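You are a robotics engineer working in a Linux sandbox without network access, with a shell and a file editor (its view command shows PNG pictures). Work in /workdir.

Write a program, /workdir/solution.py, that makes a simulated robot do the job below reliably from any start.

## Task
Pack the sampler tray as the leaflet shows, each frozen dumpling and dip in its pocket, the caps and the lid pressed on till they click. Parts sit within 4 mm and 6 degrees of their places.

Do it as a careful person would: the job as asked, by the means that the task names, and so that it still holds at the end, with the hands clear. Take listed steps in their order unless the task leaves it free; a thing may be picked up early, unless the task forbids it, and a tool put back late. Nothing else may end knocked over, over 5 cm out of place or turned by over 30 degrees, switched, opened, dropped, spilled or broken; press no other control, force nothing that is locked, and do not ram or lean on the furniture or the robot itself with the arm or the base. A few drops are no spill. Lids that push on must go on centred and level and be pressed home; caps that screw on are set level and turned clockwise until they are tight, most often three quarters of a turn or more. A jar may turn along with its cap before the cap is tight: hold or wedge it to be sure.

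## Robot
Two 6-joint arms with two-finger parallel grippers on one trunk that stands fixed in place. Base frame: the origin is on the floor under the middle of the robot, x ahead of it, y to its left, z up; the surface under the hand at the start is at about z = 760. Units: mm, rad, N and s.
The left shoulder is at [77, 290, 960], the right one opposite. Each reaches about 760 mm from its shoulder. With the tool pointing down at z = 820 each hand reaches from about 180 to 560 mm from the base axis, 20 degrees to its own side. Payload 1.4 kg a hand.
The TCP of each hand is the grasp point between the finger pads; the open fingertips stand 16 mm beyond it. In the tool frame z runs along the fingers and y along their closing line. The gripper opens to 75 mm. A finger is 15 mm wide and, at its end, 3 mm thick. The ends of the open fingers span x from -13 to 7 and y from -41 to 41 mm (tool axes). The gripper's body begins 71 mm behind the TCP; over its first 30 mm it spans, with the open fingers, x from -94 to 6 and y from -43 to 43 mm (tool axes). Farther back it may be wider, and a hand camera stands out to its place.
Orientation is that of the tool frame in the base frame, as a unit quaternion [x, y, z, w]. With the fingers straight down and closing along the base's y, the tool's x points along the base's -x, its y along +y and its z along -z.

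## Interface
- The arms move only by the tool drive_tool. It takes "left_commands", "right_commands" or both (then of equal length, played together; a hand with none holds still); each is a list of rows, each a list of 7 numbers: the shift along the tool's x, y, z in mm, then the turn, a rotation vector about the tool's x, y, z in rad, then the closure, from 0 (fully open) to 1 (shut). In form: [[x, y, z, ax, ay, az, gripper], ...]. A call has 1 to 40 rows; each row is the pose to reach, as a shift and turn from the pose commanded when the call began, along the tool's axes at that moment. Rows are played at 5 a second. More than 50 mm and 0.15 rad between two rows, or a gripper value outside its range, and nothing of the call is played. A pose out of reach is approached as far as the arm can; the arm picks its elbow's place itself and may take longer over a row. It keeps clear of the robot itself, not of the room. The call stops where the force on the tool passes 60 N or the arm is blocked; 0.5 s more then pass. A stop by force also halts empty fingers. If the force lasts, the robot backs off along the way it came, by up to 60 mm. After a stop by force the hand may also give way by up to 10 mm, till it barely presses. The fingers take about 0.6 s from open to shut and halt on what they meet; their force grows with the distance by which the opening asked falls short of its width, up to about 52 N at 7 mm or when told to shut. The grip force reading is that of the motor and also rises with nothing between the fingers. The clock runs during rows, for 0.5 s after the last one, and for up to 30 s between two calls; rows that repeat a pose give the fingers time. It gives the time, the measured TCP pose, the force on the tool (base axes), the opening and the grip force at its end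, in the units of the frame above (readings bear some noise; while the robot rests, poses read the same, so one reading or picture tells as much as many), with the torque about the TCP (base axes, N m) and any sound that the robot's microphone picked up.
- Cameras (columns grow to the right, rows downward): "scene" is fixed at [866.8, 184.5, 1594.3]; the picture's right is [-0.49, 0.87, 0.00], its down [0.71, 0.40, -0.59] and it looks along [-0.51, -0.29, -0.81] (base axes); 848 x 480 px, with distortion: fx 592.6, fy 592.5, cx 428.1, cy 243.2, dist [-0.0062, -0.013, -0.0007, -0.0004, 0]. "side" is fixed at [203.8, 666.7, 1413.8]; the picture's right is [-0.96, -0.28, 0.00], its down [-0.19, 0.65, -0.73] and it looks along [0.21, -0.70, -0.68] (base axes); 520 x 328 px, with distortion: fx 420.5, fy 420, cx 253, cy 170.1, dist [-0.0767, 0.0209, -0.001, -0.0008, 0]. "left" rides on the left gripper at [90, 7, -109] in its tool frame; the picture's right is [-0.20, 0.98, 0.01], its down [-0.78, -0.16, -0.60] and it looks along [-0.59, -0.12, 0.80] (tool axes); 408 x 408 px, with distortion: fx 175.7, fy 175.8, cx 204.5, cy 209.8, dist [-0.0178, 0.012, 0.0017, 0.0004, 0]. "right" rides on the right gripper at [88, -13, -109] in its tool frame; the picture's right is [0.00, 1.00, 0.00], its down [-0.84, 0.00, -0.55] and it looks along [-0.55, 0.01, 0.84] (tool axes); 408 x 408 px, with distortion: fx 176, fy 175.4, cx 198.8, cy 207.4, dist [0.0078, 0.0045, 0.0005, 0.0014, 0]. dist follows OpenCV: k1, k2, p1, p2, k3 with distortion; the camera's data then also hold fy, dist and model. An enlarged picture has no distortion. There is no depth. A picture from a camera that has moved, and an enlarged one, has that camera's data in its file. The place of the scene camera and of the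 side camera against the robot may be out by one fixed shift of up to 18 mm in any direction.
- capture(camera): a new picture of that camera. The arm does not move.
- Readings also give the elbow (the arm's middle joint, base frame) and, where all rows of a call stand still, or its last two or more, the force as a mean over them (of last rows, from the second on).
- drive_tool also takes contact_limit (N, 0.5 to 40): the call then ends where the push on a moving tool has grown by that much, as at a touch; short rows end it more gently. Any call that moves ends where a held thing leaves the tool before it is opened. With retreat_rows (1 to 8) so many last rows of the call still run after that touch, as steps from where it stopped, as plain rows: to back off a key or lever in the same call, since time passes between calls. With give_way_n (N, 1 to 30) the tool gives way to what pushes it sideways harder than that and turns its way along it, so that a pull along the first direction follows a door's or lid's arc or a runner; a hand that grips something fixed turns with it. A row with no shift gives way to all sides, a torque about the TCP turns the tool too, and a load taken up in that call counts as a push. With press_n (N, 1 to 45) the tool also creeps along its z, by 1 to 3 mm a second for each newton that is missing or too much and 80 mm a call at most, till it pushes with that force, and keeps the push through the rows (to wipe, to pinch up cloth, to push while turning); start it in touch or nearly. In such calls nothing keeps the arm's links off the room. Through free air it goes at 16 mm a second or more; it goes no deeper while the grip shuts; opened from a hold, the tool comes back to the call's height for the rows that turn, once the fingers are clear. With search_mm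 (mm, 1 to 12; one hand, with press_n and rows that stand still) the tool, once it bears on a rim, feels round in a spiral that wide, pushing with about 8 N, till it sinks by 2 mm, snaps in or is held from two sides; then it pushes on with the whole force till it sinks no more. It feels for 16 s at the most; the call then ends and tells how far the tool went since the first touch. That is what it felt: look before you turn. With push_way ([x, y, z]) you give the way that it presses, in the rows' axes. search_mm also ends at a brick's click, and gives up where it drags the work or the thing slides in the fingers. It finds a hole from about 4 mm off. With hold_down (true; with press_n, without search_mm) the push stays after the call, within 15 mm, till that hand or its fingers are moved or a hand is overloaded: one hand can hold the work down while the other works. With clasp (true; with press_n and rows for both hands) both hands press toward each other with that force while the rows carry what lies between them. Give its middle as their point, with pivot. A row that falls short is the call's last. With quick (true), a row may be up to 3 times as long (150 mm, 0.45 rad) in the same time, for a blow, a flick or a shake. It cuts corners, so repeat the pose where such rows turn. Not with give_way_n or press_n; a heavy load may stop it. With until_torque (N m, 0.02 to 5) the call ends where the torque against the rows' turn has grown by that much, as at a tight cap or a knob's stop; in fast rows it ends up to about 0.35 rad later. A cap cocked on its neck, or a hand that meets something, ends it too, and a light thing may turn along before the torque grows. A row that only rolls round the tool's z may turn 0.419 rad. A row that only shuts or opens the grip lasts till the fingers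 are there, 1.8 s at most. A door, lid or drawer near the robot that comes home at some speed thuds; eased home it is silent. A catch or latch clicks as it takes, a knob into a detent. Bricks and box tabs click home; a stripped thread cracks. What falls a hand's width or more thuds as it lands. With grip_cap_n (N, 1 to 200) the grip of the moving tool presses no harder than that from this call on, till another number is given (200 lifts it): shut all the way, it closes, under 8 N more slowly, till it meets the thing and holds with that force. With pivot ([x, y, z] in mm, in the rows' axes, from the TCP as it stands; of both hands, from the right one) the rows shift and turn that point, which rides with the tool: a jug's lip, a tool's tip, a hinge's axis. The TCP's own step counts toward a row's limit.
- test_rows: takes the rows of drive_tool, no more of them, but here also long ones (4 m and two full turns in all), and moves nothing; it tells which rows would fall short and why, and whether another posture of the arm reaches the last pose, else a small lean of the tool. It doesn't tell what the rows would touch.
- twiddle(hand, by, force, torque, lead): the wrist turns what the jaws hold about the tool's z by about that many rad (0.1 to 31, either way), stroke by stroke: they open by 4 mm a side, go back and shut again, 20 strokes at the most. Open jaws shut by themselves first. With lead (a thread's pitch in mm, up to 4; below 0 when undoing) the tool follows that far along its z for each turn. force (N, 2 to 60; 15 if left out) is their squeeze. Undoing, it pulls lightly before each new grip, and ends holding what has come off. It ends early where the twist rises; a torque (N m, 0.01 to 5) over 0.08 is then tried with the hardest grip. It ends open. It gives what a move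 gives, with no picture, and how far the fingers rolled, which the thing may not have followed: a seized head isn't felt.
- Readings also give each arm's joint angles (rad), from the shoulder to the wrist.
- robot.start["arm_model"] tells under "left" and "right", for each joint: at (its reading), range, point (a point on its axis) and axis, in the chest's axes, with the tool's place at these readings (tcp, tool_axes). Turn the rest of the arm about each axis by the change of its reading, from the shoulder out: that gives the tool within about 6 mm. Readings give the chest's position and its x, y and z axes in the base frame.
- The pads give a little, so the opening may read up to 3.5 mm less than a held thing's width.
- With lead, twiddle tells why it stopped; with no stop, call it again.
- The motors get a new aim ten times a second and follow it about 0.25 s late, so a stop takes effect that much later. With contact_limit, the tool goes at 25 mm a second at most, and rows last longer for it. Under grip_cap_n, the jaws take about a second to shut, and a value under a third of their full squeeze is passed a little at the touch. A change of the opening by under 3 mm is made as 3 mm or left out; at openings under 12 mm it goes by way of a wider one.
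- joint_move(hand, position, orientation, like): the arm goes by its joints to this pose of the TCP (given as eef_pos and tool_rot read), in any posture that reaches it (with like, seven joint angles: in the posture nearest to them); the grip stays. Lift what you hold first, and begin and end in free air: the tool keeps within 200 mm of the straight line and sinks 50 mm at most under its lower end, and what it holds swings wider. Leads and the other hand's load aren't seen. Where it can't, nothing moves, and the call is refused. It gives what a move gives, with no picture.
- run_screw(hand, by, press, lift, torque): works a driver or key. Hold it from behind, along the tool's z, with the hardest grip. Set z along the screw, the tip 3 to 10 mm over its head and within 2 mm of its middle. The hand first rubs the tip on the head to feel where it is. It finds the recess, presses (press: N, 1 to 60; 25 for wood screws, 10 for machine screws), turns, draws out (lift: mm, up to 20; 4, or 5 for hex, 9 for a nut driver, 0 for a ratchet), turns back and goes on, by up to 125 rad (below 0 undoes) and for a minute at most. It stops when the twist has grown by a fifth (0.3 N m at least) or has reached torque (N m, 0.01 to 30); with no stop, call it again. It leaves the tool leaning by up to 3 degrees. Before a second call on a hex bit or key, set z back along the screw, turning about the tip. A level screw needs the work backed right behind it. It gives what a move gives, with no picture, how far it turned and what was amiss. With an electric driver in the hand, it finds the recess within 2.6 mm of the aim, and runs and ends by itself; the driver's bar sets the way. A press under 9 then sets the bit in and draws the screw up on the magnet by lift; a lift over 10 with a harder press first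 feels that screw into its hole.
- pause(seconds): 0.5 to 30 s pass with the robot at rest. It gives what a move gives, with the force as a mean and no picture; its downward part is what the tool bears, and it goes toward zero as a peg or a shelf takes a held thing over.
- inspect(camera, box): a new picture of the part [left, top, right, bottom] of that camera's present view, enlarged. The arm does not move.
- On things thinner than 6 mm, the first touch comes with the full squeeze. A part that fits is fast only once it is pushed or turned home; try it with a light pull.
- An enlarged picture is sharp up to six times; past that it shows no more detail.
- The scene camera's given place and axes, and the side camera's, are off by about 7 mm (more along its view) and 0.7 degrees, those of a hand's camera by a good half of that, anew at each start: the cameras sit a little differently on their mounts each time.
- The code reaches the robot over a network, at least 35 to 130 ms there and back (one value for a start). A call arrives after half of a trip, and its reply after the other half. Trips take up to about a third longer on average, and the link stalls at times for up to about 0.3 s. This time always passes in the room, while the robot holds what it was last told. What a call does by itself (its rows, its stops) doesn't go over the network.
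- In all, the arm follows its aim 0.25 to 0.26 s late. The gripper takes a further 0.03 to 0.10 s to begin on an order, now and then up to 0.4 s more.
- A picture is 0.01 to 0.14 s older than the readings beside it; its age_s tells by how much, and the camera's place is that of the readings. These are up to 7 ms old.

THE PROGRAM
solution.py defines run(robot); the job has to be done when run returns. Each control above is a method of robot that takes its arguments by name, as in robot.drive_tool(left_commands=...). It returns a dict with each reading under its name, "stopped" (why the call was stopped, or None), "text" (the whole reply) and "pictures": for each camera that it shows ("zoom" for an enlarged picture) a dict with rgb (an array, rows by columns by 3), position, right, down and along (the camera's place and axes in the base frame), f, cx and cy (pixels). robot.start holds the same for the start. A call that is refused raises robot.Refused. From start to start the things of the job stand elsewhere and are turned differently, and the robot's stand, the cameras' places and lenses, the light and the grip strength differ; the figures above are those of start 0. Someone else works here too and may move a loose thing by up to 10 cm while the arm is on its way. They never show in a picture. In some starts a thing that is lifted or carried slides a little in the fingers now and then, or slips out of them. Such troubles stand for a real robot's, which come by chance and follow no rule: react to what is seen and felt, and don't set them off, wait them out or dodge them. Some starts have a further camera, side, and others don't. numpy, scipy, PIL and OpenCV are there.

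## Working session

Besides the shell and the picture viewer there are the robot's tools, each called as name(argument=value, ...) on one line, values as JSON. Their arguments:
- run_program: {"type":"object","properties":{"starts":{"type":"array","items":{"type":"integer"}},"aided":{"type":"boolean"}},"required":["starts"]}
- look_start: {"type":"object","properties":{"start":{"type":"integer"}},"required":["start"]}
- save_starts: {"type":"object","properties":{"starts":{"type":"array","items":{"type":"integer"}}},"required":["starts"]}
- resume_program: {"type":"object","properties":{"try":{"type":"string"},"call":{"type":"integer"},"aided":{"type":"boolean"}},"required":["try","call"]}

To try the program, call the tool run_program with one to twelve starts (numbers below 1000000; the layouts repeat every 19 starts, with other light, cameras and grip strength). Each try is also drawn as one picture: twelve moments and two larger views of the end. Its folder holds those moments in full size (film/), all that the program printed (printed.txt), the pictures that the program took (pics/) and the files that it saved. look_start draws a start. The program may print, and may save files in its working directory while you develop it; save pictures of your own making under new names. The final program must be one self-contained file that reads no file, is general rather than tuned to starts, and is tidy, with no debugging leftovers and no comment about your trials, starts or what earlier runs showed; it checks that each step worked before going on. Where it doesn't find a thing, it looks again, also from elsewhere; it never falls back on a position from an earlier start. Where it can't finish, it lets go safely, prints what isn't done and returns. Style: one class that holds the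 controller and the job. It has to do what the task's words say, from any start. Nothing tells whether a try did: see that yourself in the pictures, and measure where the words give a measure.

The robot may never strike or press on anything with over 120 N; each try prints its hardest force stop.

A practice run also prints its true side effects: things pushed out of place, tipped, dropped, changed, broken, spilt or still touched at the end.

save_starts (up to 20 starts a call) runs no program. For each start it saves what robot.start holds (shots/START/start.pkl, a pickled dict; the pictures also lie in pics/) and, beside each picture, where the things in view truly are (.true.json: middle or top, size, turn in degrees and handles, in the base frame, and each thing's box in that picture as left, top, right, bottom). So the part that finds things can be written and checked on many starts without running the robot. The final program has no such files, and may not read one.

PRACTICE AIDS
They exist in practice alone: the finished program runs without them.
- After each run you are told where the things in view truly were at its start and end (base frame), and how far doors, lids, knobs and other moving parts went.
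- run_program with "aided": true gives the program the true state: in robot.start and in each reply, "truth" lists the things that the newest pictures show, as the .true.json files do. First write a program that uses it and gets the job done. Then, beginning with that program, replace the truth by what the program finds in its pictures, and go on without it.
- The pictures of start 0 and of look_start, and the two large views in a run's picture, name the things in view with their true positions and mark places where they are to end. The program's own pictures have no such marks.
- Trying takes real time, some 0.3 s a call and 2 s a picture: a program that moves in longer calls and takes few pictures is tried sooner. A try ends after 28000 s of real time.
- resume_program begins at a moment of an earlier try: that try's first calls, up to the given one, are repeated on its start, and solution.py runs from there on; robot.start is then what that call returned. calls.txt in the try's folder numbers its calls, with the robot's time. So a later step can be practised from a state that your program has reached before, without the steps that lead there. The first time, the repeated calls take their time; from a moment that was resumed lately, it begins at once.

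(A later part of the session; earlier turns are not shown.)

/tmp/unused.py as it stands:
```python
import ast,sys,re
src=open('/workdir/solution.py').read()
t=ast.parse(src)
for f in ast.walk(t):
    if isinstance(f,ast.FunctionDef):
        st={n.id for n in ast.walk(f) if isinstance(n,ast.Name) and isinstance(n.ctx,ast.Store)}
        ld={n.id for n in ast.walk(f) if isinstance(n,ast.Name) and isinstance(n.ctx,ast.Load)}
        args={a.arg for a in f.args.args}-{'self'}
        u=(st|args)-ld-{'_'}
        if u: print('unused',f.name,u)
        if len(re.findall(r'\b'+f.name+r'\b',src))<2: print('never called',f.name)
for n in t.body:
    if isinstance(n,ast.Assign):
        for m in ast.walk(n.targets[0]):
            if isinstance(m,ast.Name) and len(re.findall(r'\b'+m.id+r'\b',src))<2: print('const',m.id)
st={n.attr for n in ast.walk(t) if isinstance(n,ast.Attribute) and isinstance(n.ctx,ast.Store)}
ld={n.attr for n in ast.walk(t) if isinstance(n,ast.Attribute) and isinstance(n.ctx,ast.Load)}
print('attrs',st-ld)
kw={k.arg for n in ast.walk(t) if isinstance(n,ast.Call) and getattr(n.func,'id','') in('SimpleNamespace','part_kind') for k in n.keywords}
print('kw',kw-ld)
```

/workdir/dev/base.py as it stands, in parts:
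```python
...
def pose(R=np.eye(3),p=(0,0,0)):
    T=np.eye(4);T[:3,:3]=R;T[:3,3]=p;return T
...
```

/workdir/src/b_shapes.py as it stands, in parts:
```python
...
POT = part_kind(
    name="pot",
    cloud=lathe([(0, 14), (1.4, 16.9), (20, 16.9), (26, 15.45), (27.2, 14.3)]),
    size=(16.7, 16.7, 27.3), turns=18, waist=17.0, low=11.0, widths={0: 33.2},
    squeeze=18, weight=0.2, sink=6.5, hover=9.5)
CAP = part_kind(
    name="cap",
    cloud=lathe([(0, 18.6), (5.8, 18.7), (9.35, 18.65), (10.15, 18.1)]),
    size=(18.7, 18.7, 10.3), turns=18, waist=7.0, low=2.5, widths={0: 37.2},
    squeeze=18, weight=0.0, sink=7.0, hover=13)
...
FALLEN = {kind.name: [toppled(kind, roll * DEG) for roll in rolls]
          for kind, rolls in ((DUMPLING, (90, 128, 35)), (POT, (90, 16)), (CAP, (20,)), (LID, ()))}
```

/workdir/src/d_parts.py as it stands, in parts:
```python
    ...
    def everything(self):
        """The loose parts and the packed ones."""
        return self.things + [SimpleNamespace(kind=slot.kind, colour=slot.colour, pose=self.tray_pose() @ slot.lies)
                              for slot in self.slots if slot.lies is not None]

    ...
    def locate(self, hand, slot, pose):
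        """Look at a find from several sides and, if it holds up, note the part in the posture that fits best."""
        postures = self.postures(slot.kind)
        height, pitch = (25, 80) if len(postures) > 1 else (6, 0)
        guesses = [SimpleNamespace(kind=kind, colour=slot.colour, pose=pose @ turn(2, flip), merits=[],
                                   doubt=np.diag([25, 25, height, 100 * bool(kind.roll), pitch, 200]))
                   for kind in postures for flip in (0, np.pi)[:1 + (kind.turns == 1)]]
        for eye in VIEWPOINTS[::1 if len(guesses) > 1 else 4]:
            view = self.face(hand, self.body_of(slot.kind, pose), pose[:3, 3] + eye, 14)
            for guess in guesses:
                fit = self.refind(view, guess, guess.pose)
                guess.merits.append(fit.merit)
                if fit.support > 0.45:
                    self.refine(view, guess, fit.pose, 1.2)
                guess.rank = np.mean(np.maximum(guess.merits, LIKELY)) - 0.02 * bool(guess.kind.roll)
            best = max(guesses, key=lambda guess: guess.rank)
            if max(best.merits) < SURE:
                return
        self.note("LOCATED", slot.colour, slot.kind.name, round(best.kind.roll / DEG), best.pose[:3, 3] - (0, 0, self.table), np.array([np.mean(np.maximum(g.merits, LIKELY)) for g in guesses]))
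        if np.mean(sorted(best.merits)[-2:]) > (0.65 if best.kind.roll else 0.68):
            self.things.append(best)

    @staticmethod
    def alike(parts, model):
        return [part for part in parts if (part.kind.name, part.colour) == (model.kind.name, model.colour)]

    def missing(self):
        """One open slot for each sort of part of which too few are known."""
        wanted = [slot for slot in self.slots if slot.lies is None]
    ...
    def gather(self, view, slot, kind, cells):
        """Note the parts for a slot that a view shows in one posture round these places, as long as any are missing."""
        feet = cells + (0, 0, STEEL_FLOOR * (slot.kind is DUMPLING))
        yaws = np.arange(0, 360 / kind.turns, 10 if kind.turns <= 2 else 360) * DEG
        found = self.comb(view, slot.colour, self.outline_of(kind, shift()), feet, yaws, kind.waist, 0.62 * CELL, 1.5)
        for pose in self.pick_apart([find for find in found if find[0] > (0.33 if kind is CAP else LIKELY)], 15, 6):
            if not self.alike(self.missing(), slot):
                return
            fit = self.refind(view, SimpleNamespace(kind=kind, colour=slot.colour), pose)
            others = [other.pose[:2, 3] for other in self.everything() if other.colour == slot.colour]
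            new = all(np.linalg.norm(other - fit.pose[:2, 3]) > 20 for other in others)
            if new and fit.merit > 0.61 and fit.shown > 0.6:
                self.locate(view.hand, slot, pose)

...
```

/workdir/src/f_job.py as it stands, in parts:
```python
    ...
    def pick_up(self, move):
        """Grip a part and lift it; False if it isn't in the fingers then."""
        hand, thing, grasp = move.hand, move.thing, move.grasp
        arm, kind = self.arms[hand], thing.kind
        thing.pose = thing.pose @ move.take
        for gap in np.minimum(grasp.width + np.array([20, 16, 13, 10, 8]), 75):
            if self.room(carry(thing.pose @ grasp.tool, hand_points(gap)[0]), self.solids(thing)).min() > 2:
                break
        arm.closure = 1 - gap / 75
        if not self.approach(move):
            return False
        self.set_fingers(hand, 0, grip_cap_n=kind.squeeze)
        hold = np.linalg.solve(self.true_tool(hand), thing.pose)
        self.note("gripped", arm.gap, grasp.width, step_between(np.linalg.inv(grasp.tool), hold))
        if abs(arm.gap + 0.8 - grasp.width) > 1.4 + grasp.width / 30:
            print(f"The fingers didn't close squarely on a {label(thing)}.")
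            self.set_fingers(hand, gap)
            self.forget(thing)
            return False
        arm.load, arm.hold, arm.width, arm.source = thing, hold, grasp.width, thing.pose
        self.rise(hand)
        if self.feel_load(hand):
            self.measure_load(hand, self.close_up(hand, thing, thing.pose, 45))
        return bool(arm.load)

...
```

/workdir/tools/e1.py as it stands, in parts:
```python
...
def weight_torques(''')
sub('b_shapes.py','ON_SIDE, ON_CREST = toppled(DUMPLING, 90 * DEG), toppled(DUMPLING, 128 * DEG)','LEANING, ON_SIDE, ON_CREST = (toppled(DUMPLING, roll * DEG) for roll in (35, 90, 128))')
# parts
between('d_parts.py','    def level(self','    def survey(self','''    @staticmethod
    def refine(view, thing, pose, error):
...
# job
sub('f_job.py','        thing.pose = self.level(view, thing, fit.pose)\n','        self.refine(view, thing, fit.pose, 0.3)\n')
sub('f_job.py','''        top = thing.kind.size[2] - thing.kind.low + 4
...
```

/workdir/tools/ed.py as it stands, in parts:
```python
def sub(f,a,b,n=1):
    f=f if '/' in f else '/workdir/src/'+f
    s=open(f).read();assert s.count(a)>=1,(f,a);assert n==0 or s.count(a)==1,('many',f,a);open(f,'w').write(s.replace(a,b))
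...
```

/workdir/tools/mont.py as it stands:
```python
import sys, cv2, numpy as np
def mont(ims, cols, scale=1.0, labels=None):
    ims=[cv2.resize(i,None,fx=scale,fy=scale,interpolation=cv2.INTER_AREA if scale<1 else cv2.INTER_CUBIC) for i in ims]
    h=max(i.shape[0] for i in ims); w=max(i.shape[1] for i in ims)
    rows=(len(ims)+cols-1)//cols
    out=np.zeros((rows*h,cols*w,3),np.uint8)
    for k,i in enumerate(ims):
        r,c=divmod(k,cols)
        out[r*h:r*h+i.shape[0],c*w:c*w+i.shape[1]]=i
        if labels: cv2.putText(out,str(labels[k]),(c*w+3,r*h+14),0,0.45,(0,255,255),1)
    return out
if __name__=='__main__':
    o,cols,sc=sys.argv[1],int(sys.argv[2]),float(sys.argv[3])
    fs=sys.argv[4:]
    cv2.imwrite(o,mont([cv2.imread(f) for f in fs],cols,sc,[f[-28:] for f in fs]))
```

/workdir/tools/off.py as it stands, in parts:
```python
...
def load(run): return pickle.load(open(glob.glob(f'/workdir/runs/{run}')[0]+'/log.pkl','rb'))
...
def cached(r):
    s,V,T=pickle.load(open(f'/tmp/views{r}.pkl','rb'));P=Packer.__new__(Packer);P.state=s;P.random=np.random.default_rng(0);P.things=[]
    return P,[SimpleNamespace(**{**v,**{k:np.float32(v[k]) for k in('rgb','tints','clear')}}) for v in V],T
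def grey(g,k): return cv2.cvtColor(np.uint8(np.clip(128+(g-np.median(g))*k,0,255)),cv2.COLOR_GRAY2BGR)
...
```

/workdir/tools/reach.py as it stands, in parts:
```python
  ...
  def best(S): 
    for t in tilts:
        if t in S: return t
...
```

```bash
cd /workdir; cp /tmp/final_035.py solution.py; grep "LOCATED\|MOVE\|gripped\|confirm\|SETBACK" runs/037_start216/notes.txt | cut -d' ' -f2- | tr -s ' ' | cut -c1-150 | head -30; grep "locate_yellow" runs/037_start216/notes.txt | cut -d' ' -f2- | tr -s ' ' | sed 's/locate_yellow//; s/shown.*sur//' | cut -c1-120 | head -25
```

```text
#739 LOCATED white cap 0 [ 382.04 -147.53 0.68] [0.9 0.57 0.67]
#776 LOCATED yellow pot 16 [ 567.42 -207.03 7.03] [0.65 0.62 0.6 0.62 0.85]
#777 SETBACK
#777 MOVE right [ 567. -207. 772.] yaw -90 lean -9 pitch 24 cost 6.3 RELAY [ 393. -231. 766.] roll 16 by -16
#779 confirm_yellowpot16b sup 0.92 shown 1.00 sur 0.5 [ 0.3 -1. -1. 1. -1. 1.4] sc 0.89 fit-true [-1.3 2.6 2.9] yaw -43 tilt 19
#782 confirm_yellowpot16b sup 0.86 shown 1.00 sur 0.8 [ 1. -0.8 -1.3 0.5 -3. 7.9] sc 0.84 fit-true [-1.9 3.4 2.8] yaw -36 tilt 19
#788 confirm_yellowpot16b sup 0.79 shown 1.00 sur 1.3 [ 0.1 -1.1 -1.6 1.9 -1.1 0. ] sc 0.78 fit-true [-1.6 3.7 1.9] yaw -43 tilt 19
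#789 gripped 33.8 31.266314912295282 [-0.69 -1.19 -0.18 0.01 0. -0.01]
#790 SETBACK
#803 LOCATED yellow pot 16 [ 567.72 -210.41 6.16] [0.51 0.52 0.52 0.53 0.81]
#803 MOVE right [ 568. -210. 772.] yaw -90 lean 9 pitch 18 cost 8.9 RELAY [ 423. -233. 766.] roll 16 by -16
#805 confirm_yellowpot16b sup 0.94 shown 1.00 sur 0.3 [ 2. -0.4 -0.3 -0.6 0.9 0.8] sc 0.89 fit-true [-0.9 -0.8 2.7] yaw -85 tilt 19
#808 confirm_yellowpot16b sup 0.93 shown 1.00 sur 0.3 [ 0.3 -0.1 -0.1 -1.3 0.8 -1. ] sc 0.88 fit-true [-1.1 -0.5 3.1] yaw -85 tilt 19
#813 confirm_yellowpot16b sup 0.79 shown 0.83 sur 0.8 [ 0.1 -0.1 -1. -0.9 1.5 0.3] sc 0.71 fit-true [-1.3 -0.6 2.4] yaw -84 tilt 19
#818 confirm_yellowpot16b sup 0.82 shown 0.82 sur 0.6 [-0.1 1. -0.1 -0.9 0.5 0.4] sc 0.74 fit-true [-1.8 -0.6 2.1] yaw -83 tilt 19
#819 gripped 33.4 31.266314912295282 [ 0.69 -0.16 -2.04 0. 0. 0.01]
#820 SETBACK
#833 LOCATED yellow pot 16 [ 566.09 -204.14 6.79] [0.52 0.51 0.51 0.62 0.7 ]
#833 MOVE right [ 566. -204. 772.] yaw -90 lean -9 pitch 24 cost 10.3 RELAY [ 397. -235. 766.] roll 16 by -16
#835 confirm_yellowpot16b sup 0.91 shown 1.00 sur 0.9 [ 0.9 -0.6 -0.4 -2.6 -5.3 5.3] sc 0.87 fit-true [-3.5 5.7 3.6] yaw -19 tilt 19
#839 confirm_yellowpot16b sup 0.87 shown 1.00 sur 0.9 [ 0.7 -0.4 -0.2 -2.8 -4.9 4. ] sc 0.84 fit-true [-4. 6. 4.] yaw -20 tilt 19
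#843 confirm_yellowpot16b sup 0.74 shown 0.85 sur 1.6 [-0.8 -1.6 -1.2 -4. -2.4 -0.4] sc 0.67 fit-true [-2.8 6.3 3.1] yaw -25 tilt 19
#848 confirm_yellowpot16b sup 0.75 shown 0.83 sur 0.8 [ 0.4 0.6 -0.7 0.7 -3.9 0.1] sc 0.67 fit-true [-4.2 5.4 3. ] yaw -26 tilt 19
#849 gripped 33.8 31.266314912295282 [ 0.42 0.01 -2.29 0. 0. -0.03]
#850 SETBACK
#863 LOCATED yellow pot 16 [ 568.38 -210.53 5.7 ] [0.61 0.54 0.53 0.51 0.84]
#863 MOVE right [ 568. -211. 771.] yaw -90 lean 9 pitch 12 cost 10.3 RELAY [ 427. -264. 766.] roll 16 by -16
#865 confirm_yellowpot16b sup 0.94 shown 1.00 sur 0.3 [ 2.1 0.6 0.2 -0.8 -0.1 -0.2] sc 0.90 fit-true [-1.8 -0.6 2.6] yaw 84 tilt 19
#868 confirm_yellowpot16b sup 0.94 shown 1.00 sur 0.4 [ 0.5 0.8 0.7 -1.1 0. -0.2] sc 0.89 fit-true [-2.3 0.1 3.1] yaw 83 tilt 19
#872 confirm_yellowpot16b sup 0.72 shown 0.82 sur 0.6 [-0.4 0.3 -0.6 -0.9 1.6 0.5] sc 0.65 fit-true [-2.1 -0.5 1.9] yaw 84 tilt 19
#768 pot sup 0.50  2.3 [-3. -2.2 6.8 -0. -0.1 -0. ] sc 0.54 fit-true [-0.9 2.5 8.8] yaw -0 tilt 19
#768 pot90a sup 0.37  2.3 [ 1.8 -8.5 3.4 -7.1 -12.5 -23.2] sc 0.42 fit-true [-6.5 -3.1 5.4] yaw 87 tilt 19
#768 pot90b sup 0.47  2.7 [ -4. 3.1 5.5 5.8 15.7 -25.1] sc 0.49 fit-true [-1. -4.6 7.5] yaw 85 tilt 19
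#768 pot16a sup 0.50  2.7 [ -0.5 -3.9 7.1 -1.9 -12.7 -7.9] sc 0.50 fit-true [-2.2 -0.3 9.1] yaw -78 tilt 19
#768 pot16b sup 0.92  1.1 [-0.7 1.6 0.4 3.7 1.3 -7.2] sc 0.86 fit-true [ 0.2 -1.2 2.4] yaw -78 tilt 19
#770 pot sup 0.69  1.7 [ 2.7 1.2 -4. -0.2 -0.2 0. ] sc 0.75 fit-true [ 1.5 -1.3 2.6] yaw -0 tilt 19
#770 pot90a sup 0.81  1.3 [ -2.8 -4.9 -0.1 5. 3. -21.1] sc 0.79 fit-true [-3.5 1.9 1.9] yaw 88 tilt 19
#770 pot90b sup 0.75  3.0 [ 10.5 -0.5 1.1 -6.4 -23.3 -5.4] sc 0.78 fit-true [3.1 4.6 5.6] yaw 84 tilt 19
#770 pot16a sup 0.89  3.4 [ -3.1 -7.8 1.3 -13.4 -1.6 -19.9] sc 0.80 fit-true [-8.2 0.5 5.8] yaw 85 tilt 19
#770 pot16b sup 0.91  0.4 [ 0.1 0.2 0.4 -0.1 3.5 -2.3] sc 0.88 fit-true [ 0.1 -1.1 2.5] yaw -79 tilt 19
#772 pot sup 0.76  1.1 [ 0.9 -1.6 0.7 -0.2 -0.2 0. ] sc 0.79 fit-true [-1.1 -1.4 5.1] yaw -0 tilt 19
#772 pot90a sup 0.80  3.2 [ 1.2 1.7 0.5 12.9 0.5 17.4] sc 0.80 fit-true [-0.4 -0.5 0.5] yaw -73 tilt 19
#772 pot90b sup 0.66  2.9 [-0.8 -4.8 -6.9 5.3 -8.2 24.3] sc 0.64 fit-true [ 6.6 2.1 -0.6] yaw -82 tilt 19
#772 pot16a sup 0.81  2.1 [ 1. -3.2 0.6 -7.4 -3.6 14. ] sc 0.80 fit-true [-7.2 -1.9 2.4] yaw -74 tilt 19
#772 pot16b sup 0.94  0.8 [-1.3 -0.3 0.6 -2.1 2.9 -7.4] sc 0.88 fit-true [ 0.7 -2.5 2.8] yaw -85 tilt 19
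#774 pot sup 0.49  1.4 [ 2.2 0.5 2.9 -0.3 -0.1 0. ] sc 0.55 fit-true [ 1.1 -2.9 7.1] yaw -0 tilt 19
#774 pot90a sup 0.53  1.4 [-3. -2. 2.7 -4.3 6.7 -1.7] sc 0.51 fit-true [-2.3 3.4 2.4] yaw -89 tilt 19
#774 pot90b sup 0.60  1.3 [-0.3 0.7 1.8 4.5 -2.2 1.9] sc 0.57 fit-true [3.3 1.9 3.6] yaw 89 tilt 19
#774 pot16a sup 0.39  3.1 [-3.8 -4. 2.3 -9.7 13. 20.1] sc 0.43 fit-true [-6.7 3. 2.3] yaw -71 tilt 19
#774 pot16b sup 0.77  2.3 [ 1. 1.2 2.7 1.9 -6.3 28.9] sc 0.74 fit-true [-0.3 -0.9 4.9] yaw -49 tilt 19
#776 pot sup 0.57  1.4 [ 0.7 0.3 0.5 -0.3 0.3 -0. ] sc 0.61 fit-true [ 0.7 -1.4 5.2] yaw -0 tilt 19
#776 pot90a sup 0.30  1.1 [ 6.8 2.4 1. 0.5 -8. 11.7] sc 0.35 fit-true [-0.7 -5.1 4.3] yaw -75 tilt 19
#776 pot90b sup 0.32  0.7 [-0.2 1.2 1.9 1.1 -0.4 -0.1] sc 0.36 fit-true [2. 2. 4.7] yaw 89 tilt 19
#776 pot16a sup 0.56  3.4 [-1.4 0.6 7.4 -3.7 21.1 -7.8] sc 0.52 fit-true [-2.1 0.4 7.2] yaw 81 tilt 19
#776 pot16b sup 0.97  1.0 [ 2.6 -0.8 -2.4 3.1 0.3 14.2] sc 0.89 fit-true [-0.7 2.1 2.3] yaw -39 tilt 19
```

```bash
cd /workdir/tools; cat > t_cap.py <<'E'
from off import *
L=load('037_start216')
T=[t for e in L['log'][549:] if e.get('truth') for t in e['truth'] if 'pot cap' in t['name'] and t['centre'][0]>600];print(T[0])
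for n,e in enumerate(L['log'][549:740],549):
    if e['kind']=='pic':
        F=[f for f in e.get('fits',[]) if np.linalg.norm(f['pose'][:2,3]-(616,-201))<18]
        if F: print(n,[(f['who'][0],round(f['support'],2),round(f['score'],2)) for f in F])
E
python t_cap.py | sed 's/np.float64//g; s/np.float32//g' | cut -c1-200 | head -40
```

```text
{'name': 'white pot cap', 'centre': [616.0, -199.0, 776.0], 'size': [36.0, 36.0, 10.0], 'yaw': -89.0, 'tilt': 35, 'foot_top_z': [761.0, 792.0]}
554 [('g', (0.79), (0.8)), ('g', (0.92), (0.91))]
556 [('l', (0.31), (0.43)), ('l', (0.27), (0.39)), ('l', (0.32), (0.41))]
558 [('l', (0.39), (0.46)), ('l', (0.63), (0.61)), ('l', (0.38), (0.44))]
610 [('g', (0.47), (0.54)), ('g', (0.74), (0.7))]
612 [('l', (0.31), (0.37)), ('l', (0.46), (0.47)), ('l', (0.28), (0.31))]
690 [('g', (0.3), (0.37)), ('g', (0.53), (0.54))]
```

```bash
cd /workdir/tools; python - <<'E'
from ed import *
sub('b_shapes.py','(POT, (90, 16)), (CAP, (20,))','(POT, (90, 17)), (CAP, (35, 17))')
sub('f_job.py','''        if abs(arm.gap + 0.8 - grasp.width) > 1.4 + grasp.width / 30:
''','''        play = 1.4 + grasp.width / 30
        if not -play < arm.gap + 0.8 - grasp.width < play + 3 * bool(kind.roll):
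''')
sub('d_parts.py','''            others = [other.pose[:2, 3] for other in self.everything() if other.colour == slot.colour]
            new = all(np.linalg.norm(other - fit.pose[:2, 3]) > 20 for other in others)
            if new and fit.merit > 0.61 and fit.shown > 0.6:
''','''            if fit.merit > 0.61 and fit.shown > 0.6 and not self.known(slot.colour, fit.pose):
''')
sub('d_parts.py','''(0.65 if best.kind.roll else 0.68):
            self.things.append(best)
''','''(0.65 if best.kind.roll else 0.68)
        if certain and not self.known(slot.colour, best.pose):
            self.things.append(best)

    def known(self, colour, pose):
        """Whether a part of this colour is already noted at this place."""
        return any(part.colour == colour and np.linalg.norm((part.pose - pose)[:2, 3]) < 20
                   for part in self.everything())
''')
sub('d_parts.py','''        if np.mean(sorted(best.merits)[-2:]) >''','''        certain = np.mean(sorted(best.merits)[-2:]) >''')
E
sh mk.sh x8
```

```text
(no output)
```

resume_program(try="035_start216", call=1201, aided=true)

```text
start 216: the program ran to its end; ended at 2129 s after 292 calls; force stops 0; side effects: none; picture: runs/038_start216/film.png
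truly, at the start (base frame, mm): black sampler tray middle [536.0, -120.0, 768.0], turned -83.0 degrees; frozen white dumpling middle [470.0, 301.0, 781.0], turned 104.0 degrees; frozen white dumpling middle [498.0, 134.0, 781.0], turned -175.0 degrees; frozen white dumpling middle [440.0, 161.0, 781.0], turned -20.0 degrees; frozen green dumpling middle [591.0, 236.0, 781.0], turned 29.0 degrees; frozen green dumpling middle [514.0, 202.0, 781.0], turned 38.0 degrees; frozen green dumpling middle [582.0, 179.0, 781.0], turned 149.0 degrees; frozen purple dumpling middle [532.0, 288.0, 781.0], turned 139.0 degrees; frozen purple dumpling middle [457.0, 206.0, 781.0], turned 158.0 degrees; frozen purple dumpling middle [559.0, 130.0, 781.0], turned -173.0 degrees; red dip pot middle [416.0, -33.0, 775.0], turned 4.0 degrees; yellow dip pot middle [433.0, 59.0, 775.0], turned 11.0 degrees; white pot cap middle [369.0, -222.0, 767.0], turned -66.0 degrees; white pot cap middle [382.0, -148.0, 767.0], turned 104.0 degrees; clear sampler lid middle [487.0, -453.0, 792.0], turned 87.0 degrees; frozen dumpling tray middle [521.0, 209.0, 768.0], turned -102.0 degrees
truly, at the end (base frame, mm): black sampler tray middle [536.0, -120.0, 768.0], turned -83.0 degrees; frozen white dumpling middle [486.0, -45.0, 782.0], turned 97.0 degrees; frozen white dumpling middle [534.0, -98.0, 782.0], turned 97.0 degrees; frozen white dumpling middle [583.0, -151.0, 782.0], turned -83.0 degrees; frozen green dumpling middle [575.0, -94.0, 782.0], turned -83.0 degrees; frozen green dumpling middle [497.0, -160.0, 782.0], turned 97.0 degrees; frozen green dumpling middle [527.0, -40.0, 782.0], turned 97.0 degrees; frozen purple dumpling middle [540.0, -157.0, 782.0], turned 97.0 degrees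; frozen purple dumpling middle [490.0, -104.0, 782.0], turned 98.0 degrees; frozen purple dumpling middle [568.0, -34.0, 782.0], turned 95.0 degrees; red dip pot middle [516.0, -213.0, 780.0], turned 3.0 degrees; yellow dip pot middle [576.0, -207.0, 780.0], turned 62.0 degrees; white pot cap middle [516.0, -213.0, 793.0], turned -96.0 degrees; white pot cap middle [576.0, -207.0, 793.0], turned 100.0 degrees; clear sampler lid middle [536.0, -120.0, 797.0], turned 97.0 degrees; frozen dumpling tray middle [521.0, 209.0, 768.0], turned -102.0 degrees
A yellow pot doesn't sit well enough in its place.
The step for a white cap has to be repeated.
0 undone
```

```bash
cd /workdir; cp /tmp/final_035.py solution.py; grep "LOCATED\|MOVE\|gripped\|SETBACK\|STEP" runs/038_start216/notes.txt | cut -d' ' -f2- | tr -s ' ' | cut -c1-130 | head -40
```

```text
#553 STEP 11 white cap
#567 LOCATED white cap 35 [ 616.63 -199.53 1.57] [0.56 0.9 0.51 0.61 0.51]
#567 MOVE right [ 617. -200. 768.] yaw -90 lean 0 pitch 24 cost 160.1 RELAY [529. 132. 770.] roll 35 by -35
#583 gripped 35.3 35.09678056478007 [-0.27 1.46 -8.35 -0.01 0.01 -0.01]
#592 STEP 11 white cap
#606 LOCATED white cap 0 [529.23 134.38 4.26] [0.93 0.75 0.69 0.85 0.8 ]
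#635 LOCATED yellow pot 17 [ 568.02 -207.24 5.19] [0.61 0.56 0.57 0.54 0.85]
#636 SETBACK
#636 STEP 9 yellow pot
#636 MOVE right [ 568. -207. 771.] yaw -90 lean 9 pitch 24 cost 8.3 RELAY [ 384. -233. 765.] roll 17 by -17
#646 gripped 32.8 31.263977383397354 [ 0.54 0.69 -4.07 0. 0. -0. ]
#655 STEP 9 yellow pot
#667 LOCATED yellow pot 0 [ 386.88 -233.03 0.96] [0.8 0.58 0.59 0.74 0.79]
#667 MOVE right [ 387. -233. 766.] yaw -0 lean 0 pitch 24 cost 2.3 to slot
#675 gripped 30.9 31.83938801008565 [-0.07 0.01 -0.79 -0. 0. -0. ]
#689 STEP 11 white cap
#689 MOVE right [ 382. -152. 764.] yaw -0 lean 0 pitch 24 cost 0.8 to slot
#699 gripped 35.1 35.67381208853571 [-1.13 0.64 0.7 -0. -0. -0. ]
#716 STEP 11 white cap
#735 STEP 12 white cap
#735 MOVE right [529. 134. 770.] yaw -0 lean 0 pitch 42 cost 2.7 to slot
#747 gripped 34.6 35.671395450427916 [ 0.3 0.61 -1.6 -0. -0.01 0. ]
#766 STEP 12 white cap
#782 STEP 13 teal lid
#793 MOVE right [ 487. -459. 764.] yaw 90 lean 0 pitch 24 cost 1.5 to slot
#806 gripped 55.6 56.22949262556759 [-0.22 -1.23 -0.39 -0.01 0. 0. ]
#825 STEP 13 teal lid
```

```bash
cd /workdir && ls && ls src tools && cat tools/mk.sh && wc -l src/* solution.py
```

```text
dev
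leaflet_rect.png
pics
runs
shots
solution.py
src
start0
tools
view
src:
a_head.py
b_shapes.py
c_sight.py
d_parts.py
e_motion.py
f_job.py
z_run.py

tools:
bad.py
bias.py
bias2.py
bias3.py
bias4.py
calls.py
e1.py
e2.py
ed.py
endchk.py
fin.py
jq.py
kin0.py
kinfit.py
kinfit2.py
lagdata.py
lagshow.py
lg.py
mk.sh
mkconf.py
mkparts.py
mkres.py
mkwhite.py
mont.py
n.sh
off.py
offs.py
prs.py
reach.py
sb.sh
sheet.py
sum.py
t_aim.py
t_block.py
t_br.py
t_cache.py
t_cache2.py
t_cal.py
t_cap.py
t_cap2.py
t_cap3.py
t_cap4.py
t_close.py
t_col.py
t_conf.py
t_conf2.py
t_conf3.py
t_conf4.py
t_conf5.py
t_cons.py
t_cov.py
t_fric.py
t_fric2.py
t_fric3.py
t_fric4.py
t_fric5.py
t_fric6.py
t_gath.py
t_joint.py
t_kin3.py
t_kin4.py
t_kin5.py
t_kin6.py
t_kin7.py
t_kin8.py
t_kin9.py
t_lag.py
t_lag2.py
t_lag3.py
t_lag4.py
t_lay.py
t_leaf.py
t_lid.py
t_lid2.py
t_lid3.py
t_lid4.py
t_lid5.py
t_loc.py
t_loc2.py
t_low.py
t_model.py
t_p15.py
t_par.py
t_par2.py
t_par3.py
t_plan.py
t_plate.py
t_plate2.py
t_pleat.py
t_port.py
t_port2.py
t_port3.py
t_port4.py
t_port5.py
t_port6.py
t_port7.py
t_ramp.py
t_rel.py
t_rel2.py
t_right.py
t_set.py
t_shape.py
t_shape2.py
t_slip.py
t_slip2.py
t_spot.py
t_sync.py
t_tip.py
t_tip2.py
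t_tip3.py
t_tip4.py
t_tip5.py
t_tray.py
t_w.py
t_w2.py
t_w3.py
t_w4.py
t_white.py
t_z.py
tips.py
trayfit.py
trayfit2.py
vw.py
cd /workdir; if [ "$1" = final ]; then cat src/*.py | grep -v "^ *self\.\(note\|spy_fit\|spy_move\)(" > solution.py; else cat src/[a-y]_*.py dev/spy.py dev/$1.py | sed 's/print("Stopped:", trouble)/print("Stopped:", traceback.format_exc()[-600:])/' > solution.py; fi; python -c "import solution"
   255 src/a_head.py
   144 src/b_shapes.py
   388 src/c_sight.py
   255 src/d_parts.py
   318 src/e_motion.py
   386 src/f_job.py
     4 src/z_run.py
  1724 solution.py
  3474 total
```

```bash
cd /workdir && sh tools/mk.sh final && python /tmp/unused.py; awk 'length>120' solution.py; diff /tmp/final_035.py solution.py; cat tools/endchk.py
```

```text
never called __init__
attrs set()
kw {None}
44a45
> CLICKING = "cap", "lid"
349c350
<     """The kind that a dumpling becomes when it has rolled over about its long axis; it is then held by its ends."""
---
>     """The kind that a part becomes when it has rolled over about its x axis; it is then held by that axis' ends."""
351,353c352,355
<     waist = -cloud[:, 2].min()
<     return part_kind(**{**vars(kind), "roll": roll, "cloud": cloud + (0, 0, waist), "size": (26.3, 16.0, 27.5),
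<                         "turns": 1, "waist": waist, "low": 4.5, "widths": {90: 51.6, -90: 51.6}})
---
>     waist, length = -cloud[:, 2].min(), 2 * kind.size[0] - 0.8
>     size = (kind.size[0], np.abs(cloud[:, 1]).max(), np.ptp(cloud[:, 2]))
>     return part_kind(**{**vars(kind), "upright": kind, "roll": roll, "cloud": cloud + (0, 0, waist), "size": size,
>                         "turns": 1, "waist": waist, "low": 4.5, "widths": {90: length, -90: length}})
392c394,397
< LEANING, ON_SIDE, ON_CREST = (toppled(DUMPLING, roll * DEG) for roll in (35, 90, 128))
---
> 
> # How a part may lie once it has fallen: on its side, on its crest, or leaning on something.
> FALLEN = {kind.name: [toppled(kind, roll * DEG) for roll in rolls]
>           for kind, rolls in ((DUMPLING, (90, 128, 35)), (POT, (90, 17)), (CAP, (35, 17)), (LID, ()))}
845c850
<         if part.kind is CAP and self.over_tray(pose):
---
>         if part.kind is CAP and self.over_tray(pose) and part is not self.arms[view.hand].load:
853c858
<             credit = 0.1 * (part.kind is not CAP and part.colour == "white")
---
>             credit = 0.1 * (label(part) == "white dumpling")
899,900c904,905
<         """The ways a part may lie: once the work has begun, a dumpling may have rolled over."""
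<         return [kind] + [ON_SIDE, ON_CREST, LEANING] * (kind is DUMPLING and self.steel is not None)
---
>         """The ways a part may lie: once the work has begun, it may have fallen."""
>         return [kind] + FALLEN[kind.name] * (self.steel is not None)
920c925,926
<         if np.mean(sorted(best.merits)[-2:]) > (0.65 if best.kind.roll else 0.68):
---
>         certain = np.mean(sorted(best.merits)[-2:]) > (0.65 if best.kind.roll else 0.68)
>         if certain and not self.known(slot.colour, best.pose):
922a929,933
>     def known(self, colour, pose):
>         """Whether a part of this colour is already noted at this place."""
>         return any(part.colour == colour and np.linalg.norm((part.pose - pose)[:2, 3]) < 20
>                    for part in self.everything())
> 
942,944c953
<             others = [other.pose[:2, 3] for other in self.everything() if other.colour == slot.colour]
<             new = all(np.linalg.norm(other - fit.pose[:2, 3]) > 20 for other in others)
<             if new and fit.merit > 0.61 and fit.shown > 0.6:
---
>             if fit.merit > 0.61 and fit.shown > 0.6 and not self.known(slot.colour, fit.pose):
1303,1304c1312,1313
<         """The pose, over a spot, of a toppled dumpling that has been rolled back to this angle."""
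<         waist = toppled(DUMPLING, roll).waist
---
>         """The pose, over a spot, of a toppled part that has been rolled back to this angle."""
>         waist = toppled(kind.upright, roll).waist
1310c1319
<         A toppled dumpling is rolled back till it drops onto its foot, or first laid on its side where that can be done.
---
>         A toppled part is rolled back till it drops onto its foot, or first laid on its side where that can be done.
1314,1317c1323,1327
<             rightings = self.best_moves(thing, ON_SIDE, spots, spots @ self.rolled(ON_SIDE, RIGHTED))
<             risk = 5 * kind.roll * self.over_tray(thing.pose)
<             ways = [(self.rolled(kind, 0 if kind is LEANING else RIGHTED), [risk] * len(spots)),
<                     (self.rolled(kind, ON_SIDE.roll - 2 * DEG), [move.cost + 3 for move in rightings])]
---
>             risk, side = 5 * kind.roll * self.over_tray(thing.pose), FALLEN[kind.name][0]
>             ways = [(self.rolled(kind, RIGHTED * (kind.roll > 2 * RIGHTED)), [risk] * len(spots))]
>             if kind.roll > 2 * RIGHTED:
>                 rightings = self.best_moves(thing, side, spots, spots @ self.rolled(side, RIGHTED))
>                 ways.append((self.rolled(kind, side.roll - 2 * DEG), [move.cost + 3 for move in rightings]))
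1329c1339
<         Parts that have gone astray come first. A lid that lies askew on the tray is laid flat before it goes on again.
---
>         Parts that have gone astray come first. A cap or lid that lies askew is laid flat before it goes on again.
1336c1346,1347
<         move.cost += np.inf if move.thing.kind.roll else 25 * (slot.kind is LID and self.covered())
---
>         askew = slot.kind.name in CLICKING and self.over_tray(move.thing.pose)
>         move.cost += np.inf if move.thing.kind.roll else 25 * askew
1404c1415,1416
<         if abs(arm.gap + 0.8 - grasp.width) > 1.4 + grasp.width / 30:
---
>         play = 1.4 + grasp.width / 30
>         if not -play < arm.gap + 0.8 - grasp.width < play + 3 * bool(kind.roll):
1689c1701,1702
<         if (slot.kind is LID or self.setbacks == 3) and not self.covered() and not self.check_filling():
---
>         wary = slot.kind is LID or self.setbacks >= (1 if slot.kind is CAP else 3)
>         if wary and not any(self.over_tray(thing.pose) for thing in self.things) and not self.check_filling():
1694,1695c1707
<         return [slot for slot in self.slots
<                 if slot.lies is None or (slot.kind.name in ("cap", "lid") and not slot.clicked)]
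---
>         return [slot for slot in self.slots if slot.lies is None or (slot.kind.name in CLICKING and not slot.clicked)]
import sys,numpy as np
L=np.array([(x,y) for y in (43.9,0,-43.9) for x in (-85.05,-23.58,37.89)]);R=np.array([(93.55,31.2),(93.55,-31.2)])
for line in sys.stdin:
    if not line.strip(): continue
    n,*g=line.split(';'); g=[np.array(x.split(),float) for x in g]
    t=g[0];a=np.radians(t[2]);M=np.array([[np.cos(a),-np.sin(a)],[np.sin(a),np.cos(a)]])
    d=np.array([(x[:2]-t[:2])@M for x in g[1:10]]);p=np.array([(x[:2]-t[:2])@M for x in g[10:12]])
    i=np.linalg.norm(d[:,None]-L,axis=2).argmin(1);j=np.linalg.norm(p[:,None]-R,axis=2).argmin(1)
    A=np.r_[L[i],R[j]];B=np.r_[d,p];s=(A*B).sum()/(A*A).sum();e=np.linalg.norm(B-s*A,axis=1)
    yaw=[abs((x[2]-t[2]+90)%180-90) for x in g[1:10]]
    plan=['?']*9
    for k,c in zip(i,'wwwgggppp'):plan[k]=c
    print(n,'scale %.3f max dumpling %.1f mm %d deg, pots %.1f mm'%(s,e[:9].max(),max(yaw),e[9:].max()),''.join(plan),'red at',j[0],'yellow at',j[1])
```

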